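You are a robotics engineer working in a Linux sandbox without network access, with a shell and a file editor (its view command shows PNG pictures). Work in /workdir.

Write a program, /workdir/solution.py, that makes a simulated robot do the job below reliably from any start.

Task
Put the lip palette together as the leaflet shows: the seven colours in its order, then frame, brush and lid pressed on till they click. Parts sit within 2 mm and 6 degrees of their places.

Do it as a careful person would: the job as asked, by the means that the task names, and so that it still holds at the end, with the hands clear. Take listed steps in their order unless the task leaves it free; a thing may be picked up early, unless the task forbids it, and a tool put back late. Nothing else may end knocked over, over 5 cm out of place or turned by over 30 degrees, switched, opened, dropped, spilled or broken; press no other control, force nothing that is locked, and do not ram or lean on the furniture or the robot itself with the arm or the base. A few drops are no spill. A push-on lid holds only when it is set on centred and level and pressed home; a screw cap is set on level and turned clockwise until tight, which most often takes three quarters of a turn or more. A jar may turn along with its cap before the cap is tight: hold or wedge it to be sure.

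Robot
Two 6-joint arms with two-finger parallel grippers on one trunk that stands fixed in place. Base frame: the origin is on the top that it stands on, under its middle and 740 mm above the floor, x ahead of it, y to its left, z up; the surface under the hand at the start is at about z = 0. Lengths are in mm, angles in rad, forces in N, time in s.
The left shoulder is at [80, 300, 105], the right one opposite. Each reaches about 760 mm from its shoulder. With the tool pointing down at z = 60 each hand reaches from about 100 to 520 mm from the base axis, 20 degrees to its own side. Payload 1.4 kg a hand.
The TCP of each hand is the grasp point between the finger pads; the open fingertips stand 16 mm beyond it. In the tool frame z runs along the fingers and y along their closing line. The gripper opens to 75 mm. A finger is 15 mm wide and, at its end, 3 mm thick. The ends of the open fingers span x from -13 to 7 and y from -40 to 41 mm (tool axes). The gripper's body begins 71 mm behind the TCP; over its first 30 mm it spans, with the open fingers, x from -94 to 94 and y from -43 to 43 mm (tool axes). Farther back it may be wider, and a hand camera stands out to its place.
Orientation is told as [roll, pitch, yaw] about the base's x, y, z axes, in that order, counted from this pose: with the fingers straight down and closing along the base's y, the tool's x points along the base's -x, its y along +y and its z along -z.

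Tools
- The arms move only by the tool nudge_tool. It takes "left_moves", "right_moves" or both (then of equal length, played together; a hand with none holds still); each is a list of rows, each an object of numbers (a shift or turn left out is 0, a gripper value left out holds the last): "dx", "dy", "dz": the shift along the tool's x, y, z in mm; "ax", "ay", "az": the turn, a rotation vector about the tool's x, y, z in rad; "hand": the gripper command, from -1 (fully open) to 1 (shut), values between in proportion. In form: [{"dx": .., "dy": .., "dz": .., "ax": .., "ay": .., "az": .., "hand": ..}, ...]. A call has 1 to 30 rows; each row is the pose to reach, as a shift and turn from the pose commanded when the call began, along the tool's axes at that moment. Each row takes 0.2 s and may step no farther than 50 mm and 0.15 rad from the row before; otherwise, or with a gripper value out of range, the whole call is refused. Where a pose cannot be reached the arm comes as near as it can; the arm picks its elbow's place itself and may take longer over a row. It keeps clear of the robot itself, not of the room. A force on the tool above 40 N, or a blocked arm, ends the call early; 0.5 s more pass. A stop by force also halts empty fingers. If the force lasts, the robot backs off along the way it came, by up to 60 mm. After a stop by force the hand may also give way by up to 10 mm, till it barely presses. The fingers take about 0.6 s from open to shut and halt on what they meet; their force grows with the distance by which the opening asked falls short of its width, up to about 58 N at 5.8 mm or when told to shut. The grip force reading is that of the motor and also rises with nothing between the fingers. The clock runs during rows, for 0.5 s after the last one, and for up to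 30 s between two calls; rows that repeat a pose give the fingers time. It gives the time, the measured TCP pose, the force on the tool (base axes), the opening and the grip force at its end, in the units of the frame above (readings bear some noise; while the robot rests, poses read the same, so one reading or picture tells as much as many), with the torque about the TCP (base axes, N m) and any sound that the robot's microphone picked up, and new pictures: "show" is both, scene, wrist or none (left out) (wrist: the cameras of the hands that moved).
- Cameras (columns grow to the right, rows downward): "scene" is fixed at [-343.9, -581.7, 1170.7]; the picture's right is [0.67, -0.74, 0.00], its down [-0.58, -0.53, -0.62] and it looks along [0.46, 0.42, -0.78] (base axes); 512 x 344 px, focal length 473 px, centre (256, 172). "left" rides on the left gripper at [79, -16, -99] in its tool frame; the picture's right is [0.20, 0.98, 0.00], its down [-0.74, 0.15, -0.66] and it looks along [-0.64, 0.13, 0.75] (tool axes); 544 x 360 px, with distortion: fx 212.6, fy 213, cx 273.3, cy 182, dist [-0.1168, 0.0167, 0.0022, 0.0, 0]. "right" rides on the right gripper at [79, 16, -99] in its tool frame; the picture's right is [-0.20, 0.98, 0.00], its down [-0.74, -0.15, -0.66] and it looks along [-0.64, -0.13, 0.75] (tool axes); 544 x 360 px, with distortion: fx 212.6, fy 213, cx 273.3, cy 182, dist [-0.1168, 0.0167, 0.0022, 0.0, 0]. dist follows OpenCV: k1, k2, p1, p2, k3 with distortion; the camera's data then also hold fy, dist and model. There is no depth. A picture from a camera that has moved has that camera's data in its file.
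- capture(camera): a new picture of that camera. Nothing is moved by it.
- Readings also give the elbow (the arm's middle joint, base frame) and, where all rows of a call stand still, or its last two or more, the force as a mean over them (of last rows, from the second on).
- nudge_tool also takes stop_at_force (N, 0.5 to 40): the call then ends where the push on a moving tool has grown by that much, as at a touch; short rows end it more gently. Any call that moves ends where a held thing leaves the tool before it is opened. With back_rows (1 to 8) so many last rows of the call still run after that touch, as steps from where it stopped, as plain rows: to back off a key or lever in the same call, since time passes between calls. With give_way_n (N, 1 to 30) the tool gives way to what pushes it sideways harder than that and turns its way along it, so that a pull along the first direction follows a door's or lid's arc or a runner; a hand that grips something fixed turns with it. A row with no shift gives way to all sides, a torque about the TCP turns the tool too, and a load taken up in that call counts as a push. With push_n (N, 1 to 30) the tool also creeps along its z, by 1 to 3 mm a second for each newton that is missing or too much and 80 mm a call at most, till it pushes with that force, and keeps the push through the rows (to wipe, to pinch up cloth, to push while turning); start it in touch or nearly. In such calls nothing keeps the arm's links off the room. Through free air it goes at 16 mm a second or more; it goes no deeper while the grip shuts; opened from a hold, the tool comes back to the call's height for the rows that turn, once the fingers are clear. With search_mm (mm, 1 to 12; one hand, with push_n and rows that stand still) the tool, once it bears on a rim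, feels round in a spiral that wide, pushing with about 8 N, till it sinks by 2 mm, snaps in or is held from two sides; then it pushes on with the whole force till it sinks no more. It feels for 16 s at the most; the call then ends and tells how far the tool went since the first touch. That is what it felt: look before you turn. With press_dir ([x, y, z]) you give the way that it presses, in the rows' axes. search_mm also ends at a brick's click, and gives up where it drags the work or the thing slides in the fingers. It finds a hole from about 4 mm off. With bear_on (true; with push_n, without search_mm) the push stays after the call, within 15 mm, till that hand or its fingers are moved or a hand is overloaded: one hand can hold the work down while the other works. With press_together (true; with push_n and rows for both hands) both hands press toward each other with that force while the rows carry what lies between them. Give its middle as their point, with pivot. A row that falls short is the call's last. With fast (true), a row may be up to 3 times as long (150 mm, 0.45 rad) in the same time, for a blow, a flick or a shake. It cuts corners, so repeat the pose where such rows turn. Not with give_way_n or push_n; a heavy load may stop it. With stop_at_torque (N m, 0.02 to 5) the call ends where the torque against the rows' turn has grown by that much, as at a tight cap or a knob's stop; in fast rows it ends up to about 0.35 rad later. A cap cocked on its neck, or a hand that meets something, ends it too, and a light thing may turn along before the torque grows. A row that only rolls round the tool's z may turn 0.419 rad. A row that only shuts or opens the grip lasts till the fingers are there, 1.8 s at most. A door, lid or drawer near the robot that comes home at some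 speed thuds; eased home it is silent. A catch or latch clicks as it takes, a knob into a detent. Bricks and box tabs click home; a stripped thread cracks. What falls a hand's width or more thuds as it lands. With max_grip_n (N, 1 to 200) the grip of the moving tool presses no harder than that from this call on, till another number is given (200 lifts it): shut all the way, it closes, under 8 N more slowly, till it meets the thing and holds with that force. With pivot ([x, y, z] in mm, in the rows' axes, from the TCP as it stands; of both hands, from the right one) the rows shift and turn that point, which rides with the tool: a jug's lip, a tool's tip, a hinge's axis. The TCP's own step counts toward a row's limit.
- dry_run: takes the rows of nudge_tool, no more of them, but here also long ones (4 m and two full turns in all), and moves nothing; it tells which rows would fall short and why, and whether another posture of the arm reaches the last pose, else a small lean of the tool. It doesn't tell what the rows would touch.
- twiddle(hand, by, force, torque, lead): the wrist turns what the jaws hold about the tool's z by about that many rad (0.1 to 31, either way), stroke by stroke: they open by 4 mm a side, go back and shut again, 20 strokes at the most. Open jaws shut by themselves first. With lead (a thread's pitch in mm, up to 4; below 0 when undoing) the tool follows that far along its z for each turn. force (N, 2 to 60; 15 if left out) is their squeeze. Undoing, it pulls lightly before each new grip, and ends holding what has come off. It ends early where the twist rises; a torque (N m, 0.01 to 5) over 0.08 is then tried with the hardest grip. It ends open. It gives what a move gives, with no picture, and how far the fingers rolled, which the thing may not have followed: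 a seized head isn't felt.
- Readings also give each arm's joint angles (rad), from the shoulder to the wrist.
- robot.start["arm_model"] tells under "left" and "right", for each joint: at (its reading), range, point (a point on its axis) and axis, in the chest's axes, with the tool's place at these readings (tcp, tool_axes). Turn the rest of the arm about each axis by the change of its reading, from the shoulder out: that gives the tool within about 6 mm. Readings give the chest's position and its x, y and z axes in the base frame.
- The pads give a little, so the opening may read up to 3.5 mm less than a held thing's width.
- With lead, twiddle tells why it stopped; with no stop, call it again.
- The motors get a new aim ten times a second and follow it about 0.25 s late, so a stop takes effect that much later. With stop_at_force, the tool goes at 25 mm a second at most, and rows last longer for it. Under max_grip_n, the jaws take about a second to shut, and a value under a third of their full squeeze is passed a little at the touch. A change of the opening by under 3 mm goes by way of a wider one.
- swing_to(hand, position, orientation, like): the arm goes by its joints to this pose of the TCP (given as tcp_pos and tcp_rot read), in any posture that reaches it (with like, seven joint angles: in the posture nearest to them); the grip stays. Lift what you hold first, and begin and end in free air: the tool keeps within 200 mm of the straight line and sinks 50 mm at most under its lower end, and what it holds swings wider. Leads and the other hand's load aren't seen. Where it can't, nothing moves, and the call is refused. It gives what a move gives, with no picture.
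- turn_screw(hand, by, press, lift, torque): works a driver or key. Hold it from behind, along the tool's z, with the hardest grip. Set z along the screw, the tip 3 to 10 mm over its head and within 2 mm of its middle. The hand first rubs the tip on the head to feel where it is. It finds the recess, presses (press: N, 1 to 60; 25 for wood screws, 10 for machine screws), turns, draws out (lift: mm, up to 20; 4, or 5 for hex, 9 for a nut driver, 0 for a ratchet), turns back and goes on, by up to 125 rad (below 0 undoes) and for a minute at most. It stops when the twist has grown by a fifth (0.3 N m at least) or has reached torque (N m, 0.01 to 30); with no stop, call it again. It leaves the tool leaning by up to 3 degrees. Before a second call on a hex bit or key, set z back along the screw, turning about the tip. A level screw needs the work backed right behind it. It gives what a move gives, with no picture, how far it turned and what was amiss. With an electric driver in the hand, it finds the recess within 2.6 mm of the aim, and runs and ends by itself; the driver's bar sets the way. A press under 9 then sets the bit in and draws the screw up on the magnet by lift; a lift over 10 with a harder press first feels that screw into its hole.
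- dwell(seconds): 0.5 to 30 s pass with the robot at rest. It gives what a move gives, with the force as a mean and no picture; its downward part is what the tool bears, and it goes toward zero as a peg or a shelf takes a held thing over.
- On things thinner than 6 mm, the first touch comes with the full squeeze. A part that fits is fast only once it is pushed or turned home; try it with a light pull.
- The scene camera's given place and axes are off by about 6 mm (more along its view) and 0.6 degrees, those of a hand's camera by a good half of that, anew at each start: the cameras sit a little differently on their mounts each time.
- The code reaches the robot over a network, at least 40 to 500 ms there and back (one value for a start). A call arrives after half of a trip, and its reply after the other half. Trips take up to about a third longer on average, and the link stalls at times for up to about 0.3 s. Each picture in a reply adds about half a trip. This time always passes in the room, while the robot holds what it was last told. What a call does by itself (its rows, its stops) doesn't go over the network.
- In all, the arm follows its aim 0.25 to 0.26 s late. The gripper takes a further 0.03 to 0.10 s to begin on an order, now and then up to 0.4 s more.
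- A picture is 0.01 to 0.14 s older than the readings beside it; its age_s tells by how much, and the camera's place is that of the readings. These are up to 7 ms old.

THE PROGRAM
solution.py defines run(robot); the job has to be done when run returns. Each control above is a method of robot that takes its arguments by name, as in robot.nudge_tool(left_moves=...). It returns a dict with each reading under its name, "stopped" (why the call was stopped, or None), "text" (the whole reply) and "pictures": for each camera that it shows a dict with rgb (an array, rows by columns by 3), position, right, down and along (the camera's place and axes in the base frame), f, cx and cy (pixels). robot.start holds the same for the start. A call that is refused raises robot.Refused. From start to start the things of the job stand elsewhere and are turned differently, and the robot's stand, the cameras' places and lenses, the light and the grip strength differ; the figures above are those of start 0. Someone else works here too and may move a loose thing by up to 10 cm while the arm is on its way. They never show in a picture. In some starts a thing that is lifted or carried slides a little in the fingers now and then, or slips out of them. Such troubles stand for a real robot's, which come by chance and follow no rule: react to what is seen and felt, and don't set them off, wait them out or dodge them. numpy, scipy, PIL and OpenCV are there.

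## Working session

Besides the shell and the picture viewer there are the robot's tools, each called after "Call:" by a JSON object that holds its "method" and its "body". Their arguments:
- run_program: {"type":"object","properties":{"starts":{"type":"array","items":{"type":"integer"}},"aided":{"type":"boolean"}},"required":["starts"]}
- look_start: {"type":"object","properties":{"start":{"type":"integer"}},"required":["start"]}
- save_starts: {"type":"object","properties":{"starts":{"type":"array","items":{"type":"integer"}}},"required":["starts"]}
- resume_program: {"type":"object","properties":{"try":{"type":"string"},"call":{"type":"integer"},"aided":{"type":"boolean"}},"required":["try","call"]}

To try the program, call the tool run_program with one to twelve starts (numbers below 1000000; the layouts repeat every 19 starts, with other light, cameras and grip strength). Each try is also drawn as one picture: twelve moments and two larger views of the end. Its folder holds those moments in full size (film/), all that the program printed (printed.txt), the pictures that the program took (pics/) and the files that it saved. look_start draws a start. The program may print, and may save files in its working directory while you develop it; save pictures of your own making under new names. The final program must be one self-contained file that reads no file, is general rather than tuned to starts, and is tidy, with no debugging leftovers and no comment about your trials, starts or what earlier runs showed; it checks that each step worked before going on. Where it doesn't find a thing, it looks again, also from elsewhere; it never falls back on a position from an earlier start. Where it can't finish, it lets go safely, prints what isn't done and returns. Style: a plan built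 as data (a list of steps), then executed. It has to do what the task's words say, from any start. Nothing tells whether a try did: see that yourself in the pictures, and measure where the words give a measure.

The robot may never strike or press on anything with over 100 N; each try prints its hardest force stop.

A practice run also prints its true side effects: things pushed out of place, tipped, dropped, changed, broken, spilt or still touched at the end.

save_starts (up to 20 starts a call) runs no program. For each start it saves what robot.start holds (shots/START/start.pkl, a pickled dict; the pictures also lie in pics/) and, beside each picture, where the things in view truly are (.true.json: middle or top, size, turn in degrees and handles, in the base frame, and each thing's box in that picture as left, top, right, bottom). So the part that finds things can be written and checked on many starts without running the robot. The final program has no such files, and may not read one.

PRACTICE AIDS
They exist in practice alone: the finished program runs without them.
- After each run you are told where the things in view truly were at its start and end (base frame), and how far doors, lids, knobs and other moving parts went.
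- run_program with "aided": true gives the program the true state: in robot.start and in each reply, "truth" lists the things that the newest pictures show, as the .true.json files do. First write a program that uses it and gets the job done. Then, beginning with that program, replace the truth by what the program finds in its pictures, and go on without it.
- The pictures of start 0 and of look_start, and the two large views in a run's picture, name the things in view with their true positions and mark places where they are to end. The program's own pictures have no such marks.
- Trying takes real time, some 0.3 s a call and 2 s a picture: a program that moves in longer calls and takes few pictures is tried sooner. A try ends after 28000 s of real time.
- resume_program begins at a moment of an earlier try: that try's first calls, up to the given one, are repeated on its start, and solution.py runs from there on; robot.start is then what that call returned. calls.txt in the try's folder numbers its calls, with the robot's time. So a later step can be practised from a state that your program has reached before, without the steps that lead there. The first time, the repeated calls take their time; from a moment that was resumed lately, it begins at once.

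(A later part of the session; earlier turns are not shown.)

```bash
cd /workdir && wc -l src/*.py && cat src/00_head.py src/10_shapes.py
```

```text
  111 src/00_head.py
  214 src/10_shapes.py
  207 src/20_view.py
  101 src/25_search.py
   96 src/30_arm.py
  144 src/40_world.py
  154 src/50_plan.py
  206 src/55_eyes.py
  169 src/60_rig.py
  369 src/70_job.py
 1771 total
"""Puts the lip palette together: seven colour pans, then frame, brush and lid.

The arms' readings are off by millimetres and degrees, so everything is measured with the hand
cameras: edge models of the parts are fitted to the pictures, and one Kalman filter keeps the
parts' poses together with the errors of both arms. Lengths are in mm, angles in rad.
"""
import re
from collections import namedtuple
from contextlib import suppress
from functools import partial
from itertools import chain, islice, product, starmap

import cv2
import numpy as np
from scipy.ndimage import gaussian_filter1d
from scipy.spatial.transform import Rotation


# ---------------------------------------------------------------- geometry

TOOL_DOWN = np.diag([-1.0, 1.0, -1.0])


def turn(vector):
    return cv2.Rodrigues(np.asarray(vector, float))[0]


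def turn_vector(matrix):
    return Rotation.from_matrix(matrix).as_rotvec()


def pose(rotation=None, position=(0, 0, 0)):
    result = np.eye(4)
    if rotation is not None:
        result[:3, :3] = rotation
    result[:3, 3] = position
    return result


def flat(x=0.0, y=0.0, z=0.0, yaw=0.0):
    return pose(turn([0, 0, yaw]), (x, y, z))


def either_way(x, y, z):
    return np.array([flat(x, y, z, yaw) for yaw in (0, np.pi)])


def tool_pose(x, y, z, yaw=0.0, pitch=0.0):
    return flat(x, y, z, yaw) @ pose(turn([0, pitch, 0]) @ TOOL_DOWN)


def raised(frame, height):
    return flat(z=height) @ frame


def backed(tool, height):
    """The tool's pose drawn back along its fingers till it is that much higher."""
    return tool @ flat(z=height / tool[2, 2])


def inverse(frame):
    return pose(frame[:3, :3].T, -frame[:3, :3].T @ frame[:3, 3])


def apply(frame, points):
    return np.asarray(points, float) @ frame[:3, :3].T + frame[:3, 3]


def shifted(frame, step):
    """The frame after a small shift and turn (six numbers) along its own axes."""
    return frame @ pose(turn(step[3:]), step[:3])


def step_between(first, second):
    relative = inverse(first) @ second
    return np.r_[relative[:3, 3], turn_vector(relative[:3, :3])]


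def adjoint(frame):
    """Carries small steps from the frame's own axes into those of its parent."""
    rotation, (x, y, z) = frame[:3, :3], frame[:3, 3]
    result = np.zeros((6, 6))
    result[:3, :3] = result[3:, 3:] = rotation
    result[:3, 3:] = np.array([[0, -z, y], [z, 0, -x], [-y, x, 0]]) @ rotation
    return result


def yaw_of(frame):
    return np.arctan2(frame[1, 0], frame[0, 0])


def tilt_of(frame):
    return np.arccos(np.clip(frame[2, 2], -1, 1))


def wrap(angle, period=2 * np.pi):
    return (angle + period / 2) % period - period / 2


def unit(vectors):
    return vectors / np.maximum(np.linalg.norm(vectors, axis=-1, keepdims=True), 1e-9)


def grid(xs, ys, z=0.0):
    return np.stack(np.broadcast_arrays(*np.meshgrid(xs, ys), z), -1)


def box_distance(points, low, high):
    """Distance of points from a box; below zero inside it."""
    beyond = np.maximum(np.asarray(low) - points, points - np.asarray(high))
    return np.linalg.norm(np.maximum(beyond, 0), axis=-1) + np.minimum(beyond.max(-1), 0)
# ---------------------------------------------------------------- edge models

# What changes across an edge, going outward, in the channels (light, red, blue) of a View.
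ANY, LIGHTER, DARKER, LESS_RED, LESS_PINK = (0, 0, 0), (1, 0, 0), (-1, 0, 0), (0, -1, 0), (0, -1, -1)
ALWAYS = (0, 0, 0)
WELL_PITCH, WELL_Y = 27.0, 6.0
TRAY_FLOOR = 5.0
PAGE = pose(turn([np.radians(63), 0, 0]))


class Shape:
    """A thing as points on its edges, with boxes for its bulk. Its z is 0 at its foot.

    Its mistakes are the steps by which a match of its sketch may be off. To be taken as found,
    the least share of its edges has to show, and its reddish points have to look so.
    """

    def __init__(self, half, height, contrast=0.12, span=1.5, blur=0.01, noise=(0.25, 0.004),
                 scale_doubt=0.003):
        self.half, self.height = np.array(half, float), height
        self.contrast, self.span, self.blur = contrast, span, blur
        self.noise, self.scale_doubt = noise, scale_doubt
        self.solids, self.rows, self.outline_only, self.in_hand = [], [], False, self
        self.mistakes, self.yaw_doubt, self.reddish, self.least = [flat()], 0.04, None, 0.52
        self.bulk = [(np.r_[-self.half, 0], np.r_[self.half, height])]

    def line(self, start, end, outward, count, change, facing=ALWAYS, also=ALWAYS, radius=0):
        """Adds an edge. It is seen where the eye is on the plus side of facing and of also."""
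        start, end = np.array(start, float), np.array(end, float)
        for share in (np.arange(count) + 0.7) / (count + 0.4):
            self.rows.append(np.r_[start + share * (end - start), unit(end - start), outward,
                                   change, facing, also, radius])

    def rectangle(self, xs, ys, z, counts, change, side=0):
        """Adds a level rectangle; side 1 keeps the sides toward the eye, -1 those away from it."""
        for sign, x, y in zip((-1, 1), xs, ys):
            along_x, along_y = np.array([0, sign, 0]), np.array([sign, 0, 0])
            self.line((xs[0], y, z), (xs[1], y, z), along_x, counts[0], change, side * along_x)
            self.line((x, ys[0], z), (x, ys[1], z), along_y, counts[1], change, side * along_y)

    def outline(self, half, low, high, counts, change, corners=0):
        """Adds the outline of an upright block."""
        xs, ys = (-half[0], half[0]), (-half[1], half[1])
        self.rectangle(xs, ys, low, counts, change, 1)
        self.rectangle(xs, ys, high, counts, change, -1)
        for x, y, side in product((-1, 1), (-1, 1), (-1, 1)) if corners else ():
            corner = (x * half[0], y * half[1])
            self.line((*corner, low), (*corner, high), (x, y, 0), corners, change,
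                      (side * x, 0, 0), (0, -side * y, 0))

    def end_sketch(self, z, degrees=(0, 180)):
        """Takes the edges so far, flat at that height, as the sketch that is sought at these yaws."""
        rows = np.array([row for row in self.rows if row[12:15] @ row[6:9] >= 0 and not row[15:18].any()])
        self.sketch, self.sketch_height, self.yaws = rows[:, [0, 1, 6, 7]], z, np.radians(np.arange(*degrees, 4))

    def block(self, half, low, high, middle=(0, 0)):
        self.solids.append((np.r_[np.subtract(middle, half), low], np.r_[np.add(middle, half), high]))

    def covers(self, frame):
        """Whether the origin of a frame, given in the shape's axes, lies over its foot."""
        low, high = self.bulk[0]
        return box_distance(frame[:2, 3], low[:2], high[:2]) < 2

    def finish(self):
        rows = np.array(self.rows)
        self.points, self.along, self.outward, self.change, self.facing, self.also = (
            rows[:, i:i + 3] for i in range(0, 18, 3))
        self.radius = rows[:, 18]
        return self


def well_x(index):
    return (index - 3) * WELL_PITCH


def case_shape(filled=()):
    """The open case, with pans in these wells."""
    shape = Shape((102, 29), 19 if filled else 9)
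    shape.outline((102, 29), 2, 4.1, (20, 6), LIGHTER)
    shape.end_sketch(5)
    shape.rectangle((-97.8, 97.8), (-25, 25), 9, (20, 6), DARKER)
    shape.rectangle((-92, 92), (-22, -14), 9, (24, 3), LESS_RED)
    for well, x in enumerate(map(well_x, range(7))):
        if well in filled:
            shape.rectangle((x - 8.6, x + 8.6), (WELL_Y - 12.6, WELL_Y + 12.6), 19, (3, 6), ANY, -1)
            shape.block((11.5, 15.5), 9, 14.5, (x, WELL_Y))
            shape.block((8.4, 12.4), 14, 18.4, (x, WELL_Y))
        else:
            shape.rectangle((x - 12.7, x + 12.7), (-10.85, 22.35), 9.5, (3, 4), LIGHTER, 1)
            shape.rectangle((x - 12.7, x + 12.7), (-10.85, 22.35), 8.5, (3, 4), LIGHTER, -1)
    shape.block((97.5, 24.8), 0, 8)
    shape.mistakes.append(flat(yaw=np.pi))
    shape.least = 0.41
    return shape.finish()


def pan_shape(held=False):
    """A pan shows its rim only from close by; a held one needs it, as its outline meets other pans."""
    shape = Shape((11, 15), 14, noise=(0.35, 0.03), scale_doubt=0.15)
    shape.outline((10.7, 14.75), 1.7, 9.5, (7, 9), ANY, 3)
    shape.end_sketch(13)
    shape.rectangle((-8.6, 8.6), (-12.6, 12.6), 14, (7, 9), ANY, -1)
    shape.block((10.5, 14.55), 2.5, 9)
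    shape.block((8.4, 12.4), 9, 13.4)
    if held:
        shape.rectangle((-7.5, 7.5), (-11.5, 11.5), 14.2, (5, 9), ANY)
    else:
        shape.outline_only, shape.in_hand = True, pan_shape(True)
    shape.mistakes, shape.yaw_doubt = [flat(yaw=third * np.pi / 3) for third in range(3)], 0.3
    return shape.finish()


def frame_shape():
    shape = Shape((102, 29), 20, noise=(0.3, 0.008))
    shape.outline((102, 29), 0, 9.2, (20, 6), ANY)
    shape.end_sketch(6)
    shape.rectangle((-102, 102), (-29, 29), 9.2, (10, 3), ANY, 1)
    shape.rectangle((-98.7, 98.7), (-26.5, 26.5), 13.2, (12, 4), ANY)
    for x in map(well_x, range(7)):
        shape.rectangle((x - 10.3, x + 10.3), (-8.8, 20.9), 13.2, (3, 4), ANY, 1)
        shape.rectangle((x - 10.4, x + 10.4), (-8, 21.5), 9.2, (3, 4), ANY, -1)
    shape.block((98.6, 26.4), 0.1, 8.7)
    shape.reddish = grid(well_x(np.arange(6) + 0.5), np.linspace(-8, 22, 6), 13.2)
    shape.mistakes.append(flat(yaw=np.pi))
    return shape.finish()


def framed_case_shape():
    shape = Shape((102, 29), 28)
    shape.outline((102, 29), 5, 14.2, (20, 6), ANY)
    shape.end_sketch(10)
    shape.rectangle((-98.7, 98.7), (-26.5, 26.5), 18.2, (8, 4), ANY, 1)
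    for x in map(well_x, range(7)):
        shape.rectangle((x - 10.3, x + 10.3), (-8.8, 20.9), 18.2, (4, 5), LIGHTER)
    shape.block((98.6, 26.4), 0, 17.5)
    shape.mistakes.append(flat(yaw=np.pi))
    shape.least = 0.43
    return shape.finish()


def lid_shape():
    shape = Shape((102, 29), 17, contrast=0.02, span=4, blur=1, noise=(0.5, 0.01))
    shape.outline((102.1, 29.15), 0.4, 16.5, (24, 20), LESS_PINK, 2)
    shape.end_sketch(8)
    shape.least = 0.56
    return shape.finish()


def brush_shape():
    shape = Shape((75, 4), 4, noise=(0.3, 0.004), scale_doubt=0.01)
    for side in (-1, 1):
        shape.line((-42, 0, 0), (42, 0, 0), (0, side, 0), 14, LIGHTER, radius=side * 3.7)
        shape.line((side * 50.5, -0.5, 0), (side * 50.5, 0.5, 0), (side, 0, 0), 3, LIGHTER)
    shape.end_sketch(0)
    for side in (-1, 1):
        for end in (-1, 1):
            shape.line((end * 54, 0, 0), (end * 71, 0, 0), (0, side, 0), 5, ANY, radius=side * 2.6)
        shape.line((side * 74.7, -0.5, 0), (side * 74.7, 0.5, 0), (side, 0, 0), 3, ANY)
    shape.bulk = [((-75, -4, -4), (75, 4, 4))]
    shape.reddish, shape.least = grid(np.r_[-69:-52:3, 54:71:3], [0]), 0.62
    return shape.finish()


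def tray_shape():
    shape = Shape((120, 120), 9, contrast=0.07, span=3, noise=(0.8, 0.004))
    shape.outline((120.6, 120.6), 4, 8, (16, 16), LESS_RED)
    shape.end_sketch(6, (0, 90))
    shape.bulk = [((-120, -120, 0), (120, 120, 1))]
    for low, high in ((-121, -116), (116, 121)):
        shape.bulk += [((low, -121, 0), (high, 121, 8)), ((-121, low, 0), (121, high, 8))]
    return shape.finish()


def leaflet_shape():
    shape = Shape((210, 0), 265, contrast=0.04, span=3, noise=(1.0, 0.01), scale_doubt=0.01)
    shape.line((-205, 0, 2), (205, 0, 2), (0, -1, 0), 40, LESS_RED)
    shape.end_sketch(2, (-130, -50))
    for side in (-1, 1):
        shape.line(*apply(PAGE, [(210 * side, 2, 0), (210 * side, 110, 0)]), (side, 0, 0), 12, LESS_RED)
    shape.mistakes = [flat(x) for x in range(-160, 161, 40)]
    shape.bulk = [((-218, 0.55 * z - 8, 0), (218, 200, z + 15)) for z in range(0, 270, 15)]
    return shape.finish()


# Corners of the finger on the camera's side and of the other: tool x, out from the pad, tool z.
FINGER_CORNERS = np.array([
    [[6.2, 2.8, 15.4], [6.2, 7.6, -12.1], [6.1, 25.3, -54.1], [6.1, 25.3, -60.0],
     [1.4, -0.4, 21.4], [-56.8, 2.4, -44.1]],
    [[6.8, 2.0, 14.9], [6.9, 6.7, -12.5], [6.5, 22.5, -49.2], [4.6, 24.5, -65.8],
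     [1.8, -1.2, 19.8], [-50.6, 2.0, -35.0]]])


def finger_corners(camera_side, width):
    return [np.c_[corners[:, 0], side * (corners[:, 1] + width / 2), corners[:, 2]]
            for corners, side in zip(FINGER_CORNERS, (camera_side, -camera_side))]


def finger_shape(camera_side, width):
    shape = Shape((0, 0), 0, noise=(0.15, 0.002))
    for corners, side in zip(finger_corners(camera_side, width), (camera_side, -camera_side)):
        tip, knee, shoulder, top, inner_tip, root = corners
        for start, end, count in ((tip, knee, 7), (knee, shoulder, 12), (shoulder, top, 2)):
            shape.line(start, end, (0, side, 0), count, LIGHTER)
        start, end = (inner_tip + share * (root - inner_tip) for share in (0.1, 0.8))
        shape.line(start, end, (0, -side, 0), 12, LIGHTER)
    return shape.finish()


COLOURS = {"purple": (79, 38, 83), "red": (137, 30, 31), "pink": (168, 89, 108), "gold": (135, 97, 31),
           "orange": (164, 81, 42), "brown": (72, 41, 29), "beige": (149, 112, 85)}
TRAYS = ("first tray", "second tray")
SHAPES = {"case": case_shape(), "frame": frame_shape(), "lid": lid_shape(), "brush": brush_shape(),
          "leaflet": leaflet_shape(), **dict.fromkeys(TRAYS, tray_shape()), **dict.fromkeys(COLOURS, pan_shape())}
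FRAMED_CASE = framed_case_shape()
```

```bash
cd /workdir && cat src/70_job.py
```

```text
# ---------------------------------------------------------------- the job

# Places of the left tool (x, y, z, yaw, pitch) from which its camera takes in its half of the table.
TOUR = [(330, 280, 140, 0, 0), (330, 90, 130, -0.2, -0.25), (260, -10, 130, -1.4, 0), (260, 150, 140, -1.57, 0),
        (260, 330, 140, -1.4, 0), (260, 470, 140, 1.4, 0), PARK]
SECOND_TOUR = [(250, 180, 135, -0.5, 0), (190, 100, 130, -1.9, 0), (340, 130, 125, -1.2, 0), (240, 300, 135, 0, 0),
               (330, 400, 130, 0.5, 0), (200, 380, 130, 1.7, 0), (200, 230, 130, -1.8, 0), (300, 540, 125, 1.1, 0),
               (150, 560, 130, 1.7, 0)]
COVER_SEATS = {"frame": flat(0, 0, 5)[None], "brush": either_way(0, -17.5, 24), "lid": either_way(0, 0, 15)}
# Where to try a part again, in the case's axes, when it has not gone in.
SECOND_TRIES = {"brush": [(0, 0), (2.5, 0), (-2.5, 0), (0, 1.5), (0, -1.5), (5, 0), (-5, 0)],
                None: [(0, 0), (0, 0), (2, 0), (-2, 0), (0, 2), (0, -2)]}
ASIDES = list(product((0, -40, 40), (-62, 62)))
ATTEMPTS = 9
EMPTY_WIDTH = 3.0


def pan_seats(well):
    return either_way(well_x(well), WELL_Y, 5)


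class Job(Rig):
    """The steps of the job. Each may be called again after a Trouble, and goes on from what it finds."""

    def __init__(self, robot):
        super().__init__(robot)
        self.things, self.case = self.world.things, self.world.things["case"]
        self.views, self.order, self.last_seen, self.filled = [], None, {}, set()

    # ------------------------------------------------------------ looking

    def tour(self, places):
        return [(arm, mirrored(arm, *place)) for arm in self.arms for place in places
                if arm.side > 0 or place[1] < 450]

    def vantages(self, point):
        """Tool poses from which a hand camera has that point of the table in full view."""
        arms = sorted(self.arms, key=lambda arm: np.linalg.norm(point[:2] - arm.points[0, :2]))
        for arm, swing in product(arms, (0, 1.1, -1.1)):
            away = point[:2] - arm.points[0, :2]
            yaw = np.arctan2(away[1], away[0]) + swing
            away = away - 25 * np.array([np.cos(yaw), np.sin(yaw)])
            if np.linalg.norm(away) < 560:
                spot = arm.points[0, :2] + unit(away) * np.clip(np.linalg.norm(away), 170, 350)
                yield arm, tool_pose(*spot, 120, yaw)

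    def landmarks(self, view, *but):
        """Follows the things that lie about, which keeps the arm's errors known."""
        self.eyes.follow(view, [thing for thing in self.world.known()
                                if thing not in but and thing.parent is None])

    def glance(self, arm, target):
        """A picture from that tool pose, or None if the arm cannot get there."""
        try:
            view = self.travel(arm, target, True)
        except Unreachable:
            return None
        self.landmarks(view)
        return view

    def forget(self, thing):
        self.last_seen[thing] = self.world.where(thing)[:3, 3]
        thing.pose = thing.parent = None
        thing.failed_grips.clear()

    def seek(self, thing):
        """Looks for a thing whose place is not known: round its last place, then all over."""
        near = self.last_seen.get(thing)
        rounds = [(self.vantages(near), near)] if near is not None else []
        for places, centre in rounds + [(self.tour(SECOND_TOUR), None), (self.tour(TOUR), None)]:
            for arm, target in places:
                if thing.pose is not None:
                    return
                view = self.glance(arm, target)
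                self.eyes.discover([view] if view else [], [thing], centre)
        require(thing.pose is not None, f"the {thing.name} is nowhere to be seen")

    def sight(self, view, thing, *but):
        """Makes sure of a lying thing's place in a picture. Gives how far it has been moved."""
        before = self.world.where(thing)
        self.landmarks(view, thing, *but)
        if not self.eyes.confirm(view, thing):
            self.forget(thing)
            raise Trouble(f"the {thing.name} is not where it was")
        ends = [apply(frame, foot_points(thing.shape)[[0, -1]]) for frame in (before, self.world.where(thing))]
        return np.linalg.norm(ends[0] - ends[1], axis=1).max()

    # ------------------------------------------------------------ handling

    def holds(self, thing, spare=3.5):
        """Whether the fingers round a thing are as far apart as it is wide."""
        width = 2 * thing.shape.half[np.abs(thing.pose[1, :2]).argmax()]
        return -3.5 < thing.parent.width + 1 - width < spare

    def check_hold(self, view, thing):
        require(view.width > EMPTY_WIDTH, f"the {thing.name} has left the fingers")
        self.eyes.follow_held(view, thing)

    def pick(self, thing, arm, grip):
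        def above(height):
            return backed(self.world.where(thing) @ grip.tool, height)

        arm.opening = 75
        thing.failed_grips.append((arm, grip.tool))
        moved = self.sight(self.travel(arm, above(45), True), thing) > 20
        if not moved:
            arm.opening = min(grip.width + FINGER_ROOM, 75)
            view = self.move(arm, above(min(thing.shape.height - GRIP_PLACES[thing.name][0] + 7, 18)), True)
            moved = self.sight(view, thing) > 12
        if moved:
            thing.failed_grips.clear()
            raise Trouble(f"the {thing.name} has been moved")
        self.move(arm, above(0), stride=4)
        require(self.tool(arm)[2, 3] < above(3.5)[2, 3], f"the fingers did not get down round the {thing.name}")
        self.grip(arm, 0, max_grip_n=25 if thing.name in COLOURS else 40)
        self.world.gripped(thing, arm)
        if not self.holds(thing, 10):
            self.world.hand_over(thing, None, (3, 3, 0, 0, 0, 0.1))
            raise Trouble(f"the fingers did not take the {thing.name}")
        thing.failed_grips.clear()
        view = self.move(arm, carried(self.tool(arm)), True)
        self.check_hold(view, thing)
        self.landmarks(view)

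    def let_go(self, arm):
        """Opens the fingers, lifts them clear, and gives the picture from there."""
        self.grip(arm, min(arm.width + 13, 75))
        return self.move(arm, raised(self.tool(arm), 28), True)

    def set_down(self, thing, spot):
        arm = thing.parent
        view = self.travel(arm, raised(spot @ inverse(thing.pose), 24), True)
        self.landmarks(view)
        self.check_hold(view, thing)
        self.move(arm, raised(spot @ inverse(thing.pose), -5), stride=3)
        self.world.hand_over(thing, None, (1.5, 1.5, 3, 0.1, 0.1, 0.04))
        self.world.rest(thing, spot[2, 3], 0.5)
        self.sight(self.let_go(arm), thing)

    def choose_take(self, thing, goals):
        start = self.world.where(thing)
        for spare, take in product((8, 0), takes(self.world, thing, goals)):
            places = [start] if take.goal is None else [start, take.goal]
            if all(self.allows(take.arm, place @ take.grip.tool, spare) for place in places):
                return take
        raise Trouble(f"no hand can take the {thing.name}")

    def choose_goal(self, thing, goals, ignore=(), extra_costs=0):
        """The index of the best goal to which the arm can bring the thing that it holds, or None."""
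        arm, tools = thing.parent, goals @ inverse(thing.pose)
        costs = tool_costs(self.world, arm, tools, arm.width, (thing, *ignore), 0.01) + extra_costs
        for index in np.argsort(costs)[:min((costs < np.inf).sum(), 40)]:
            if self.way(arm, raised(tools[index], 24)) and self.allows(arm, tools[index], 0):
                return index
        return None

    def fetch(self, thing, seats):
        """Gets the thing into a hand that can bring it to one of its seats, and gives that seat."""
        for _ in range(4):
            self.seek(self.case)
            fit_to_seat = True
            if thing.parent is None:
                self.seek(thing)
                take = self.choose_take(thing, self.world.where(self.case) @ seats)
                self.pick(thing, take.arm, take.grip)
                fit_to_seat = take.goal is not None
            if fit_to_seat and self.holds(thing) and can_seat(thing.pose) and self.world.doubt(thing) < 1.5:
                index = self.choose_goal(thing, self.world.where(self.case) @ seats, [self.case])
                if index is not None:
                    return seats[index]
            self.put_aside(thing, seats)
        raise Trouble(f"the {thing.name} cannot be brought to the case")

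    def put_aside(self, thing, seats=None):
        """Sets a held thing down on a free spot nearby; given its seats, on one that is handy for them."""
        spots = free_spots(self.world, thing)
        costs = np.linalg.norm(spots[:, :2, 3] - self.world.where(thing)[:2, 3], axis=1) / 300
        if seats is not None:
            costs += onward_costs(self.world, thing, spots, self.world.where(self.case) @ seats)
        index = self.choose_goal(thing, spots, (), costs)
        require(index is not None, f"there is no place to put the {thing.name} down")
        self.set_down(thing, spots[index])

    def over(self, thing, seat, height, x=0.0, y=0.0):
        """The tool pose that holds the thing so far over its seat, shifted along the case's axes."""
        return self.world.where(self.case) @ flat(x, y, height) @ seat @ inverse(thing.pose)

    def over_seat(self, thing, seat):
        """How high the thing is over its seat."""
        return self.world.where(thing)[2, 3] - (self.world.where(self.case) @ seat)[2, 3]

    def aim(self, view, thing):
        """Takes in a picture of the case from the hand that holds the thing."""
        self.check_hold(view, thing)
        require(self.holds(thing), f"the {thing.name} sits badly in the fingers")
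        require(self.sight(view, self.case) < 15, "the case has been moved")

    # ------------------------------------------------------------ steps

    def survey(self):
        """Finds all the things."""
        views = [self.eyes.take(arm, self.robot.start["pictures"][arm.name]) for arm in self.arms if not self.views]
        self.views += views
        self.views += filter(None, (self.glance(arm, target) for arm, target in self.tour(TOUR)))
        things = [self.things[name] for name in (*TRAYS, "case", "frame", "leaflet", "brush", "lid", *COLOURS)]
        self.eyes.discover(self.views, things)
        for arm in self.arms:
            self.world.moved(arm, arm.joints)
        for thing in things[len(TRAYS):]:
            self.seek(thing)

    def read_leaflet(self):
        """Reads the order of the colours."""
        leaflet = self.things["leaflet"]
        drawing = apply(self.world.where(leaflet), (150, 30, 0))
        places = [(arm, tool_pose(*(drawing[:2] - (back, aside)), 115, np.arctan2(aside, back + 80), -0.25))
                  for (back, aside), arm in product(((190, 0), (220, 90), (220, -90), (250, 0)),
                                                    self.arms[::1 if drawing[1] > 0 else -1])]
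        for view in chain(self.views, (self.glance(*place) for place in places)):
            if view is not None:
                self.order = read_order(view, self.world.expect(view, self.world.place(leaflet))[0] @ PAGE)
            if self.order:
                return
        self.forget(leaflet)
        self.seek(leaflet)
        raise Trouble("the leaflet is not legible")

    def lay(self, well):
        """Lays into a well the pan that the leaflet shows there."""
        pan, views = self.things[self.order[well]], []
        if well not in self.filled:
            arm = self.lower_into_well(pan, pan_seats(well))
            self.forget(pan)
            self.fill(self.filled | {well})
            views.append(self.let_go(arm))
        self.check_wells({well}, views)

    def lower_into_well(self, pan, seats):
        """Lowers a pan till its height tells that it is in, and gives the arm that holds it."""
        seat = self.fetch(pan, seats)
        arm = pan.parent
        self.aim(self.travel(arm, self.over(pan, seat, 24), True), pan)
        for x, y in SECOND_TRIES[None]:
            self.aim(self.move(arm, self.over(pan, seat, 9, x, y), True), pan)
            self.move(arm, self.over(pan, seat, -2.5, x, y), stride=3)
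            if not -1.3 < self.over_seat(pan, seat) < 0.8:
                self.move(arm, self.over(pan, seat, -7, x, y), stride=3)
            if self.over_seat(pan, seat) < 2 and self.holds(pan):
                return arm
        self.put_aside(pan, seats)
        raise Trouble(f"the {pan.name} pan does not go into its well")

    def fill(self, wells):
        """From now on the pans in these wells count as part of the case."""
        self.filled, self.case.shape = wells, case_shape(wells)

    def check_wells(self, wells, views=()):
        """Makes sure that each of these wells shows its colour; one that does not counts as empty."""
        self.seek(self.case)
        middle = apply(self.world.where(self.case), (well_x(np.mean(list(wells))), WELL_Y, 0))
        for view in chain(views, islice(filter(None, starmap(self.glance, self.vantages(middle))), 3)):
            if self.case not in view.seen:
                self.sight(view, self.case)
            case = self.world.expect(view, self.world.place(self.case))[0]
            wells = {well for well in wells if not shows_pan(view, case @ pan_seats(well)[0], self.order[well])}
            if not wells:
                return
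        self.fill(self.filled - wells)
        raise Trouble(f"the {self.order[min(wells)]} pan does not sit in its well")

    def check_pans(self):
        """Looks the row of pans over before it is covered."""
        for well in sorted(set(range(7)) - self.filled):
            self.lay(well)
        self.check_wells(self.filled)

    def press_on(self, name):
        """Sets the frame, the brush or the lid on the case and presses till it clicks."""
        thing = self.things[name]
        seat = self.fetch(thing, COVER_SEATS[name])
        arm = thing.parent
        for x, y in SECOND_TRIES.get(name, SECOND_TRIES[None]):
            if name == "brush":
                self.aim(self.travel(arm, self.over(thing, seat, 26), True), thing)
                self.aim(self.move(arm, self.over(thing, seat, 10), True), thing)
            else:
                aside = self.choose_aside(thing, seat)
                self.aim(self.travel(arm, self.over(thing, seat, 26, *aside), True), thing)
                self.aim(self.move(arm, self.over(thing, seat, 20, *aside), True), thing)
                self.check_hold(self.move(arm, self.over(thing, seat, 20, x, y), True), thing)
            self.heard = ""
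            for depth in (2, 7, 13, 19, 25):
                self.move(arm, self.over(thing, seat, -depth, x, y), stride=3)
                if "snap" in self.heard or "click" in self.heard:
                    return self.leave_on(thing)
            self.move(arm, self.over(thing, seat, 20, x, y))
        raise Trouble(f"the {name} does not click home")

    def choose_aside(self, thing, seat):
        """Where beside its seat to hold a part that would hide the case."""
        goals = np.array([self.world.where(self.case) @ flat(x, y, 20) @ seat for x, y in ASIDES])
        crowded = clearances(self.world, goals, foot_points(thing.shape), (thing, self.case)) < 4
        index = self.choose_goal(thing, goals, [self.case], 10 * crowded + np.abs(ASIDES)[:, 0] / 10)
        require(index is not None, f"there is no room beside the case for the {thing.name}")
        return ASIDES[index]

    def leave_on(self, thing):
        """Lets go of a part that has clicked home; from now on it counts as part of the case."""
        arm, self.case.shape = thing.parent, FRAMED_CASE
        self.forget(thing)
        self.world.loosen(self.case, (1.5, 1.5, 0, 0, 0, 0.01))
        with suppress(Trouble):
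            self.move(arm, self.tool(arm))
            self.grip(arm, min(arm.width + 14, 75))
            self.move(arm, raised(self.tool(arm), 30))

    def withdraw(self):
        """Takes the hands clear."""
        for arm in self.arms:
            arm.opening = 75
            if not arm.parked:
                self.park(arm)

    def recover(self):
        """After a Trouble: notes what has left the fingers, and lifts the hands."""
        for arm in (arm for arm in self.arms if not arm.parked):
            with suppress(Trouble):
                if self.held(arm) is not None:
                    self.grip(arm, 0)
            if self.held(arm) is not None and arm.width <= EMPTY_WIDTH:
                self.forget(self.held(arm))
            with suppress(Trouble):
                if self.held(arm) is None and arm.width < 70:
                    self.grip(arm, max(arm.opening, min(arm.width + 14, 75)))
                if self.tool(arm)[2, 3] < 60:
                    self.play(arm, self.line(arm, backed(raised(self.tool(arm), 10), 25), 8))

    def give_up(self):
        for arm in self.arms:
            with suppress(Trouble):
                if self.held(arm) is not None:
                    self.put_aside(self.held(arm))
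        with suppress(Trouble):
            self.withdraw()


PLAN = [("survey",), ("read_leaflet",), *(("lay", well) for well in range(7)), ("check_pans",),
        *(("press_on", name) for name in ("frame", "brush", "lid")), ("withdraw",)]


def carry_out(job, action, *arguments):
    for _ in range(ATTEMPTS):
        try:
            getattr(job, action)(*arguments)
            return True
        except Trouble as trouble:
            print(f"{action}: {trouble}")
            job.recover()
    return False


def run(robot):
    job = Job(robot)
    for index, step in enumerate(PLAN):
        if not carry_out(job, *step):
            job.give_up()
            print("Not done:", ", ".join(" ".join(map(str, step)) for step in PLAN[index:]))
            return
    print("The palette is put together.")
```

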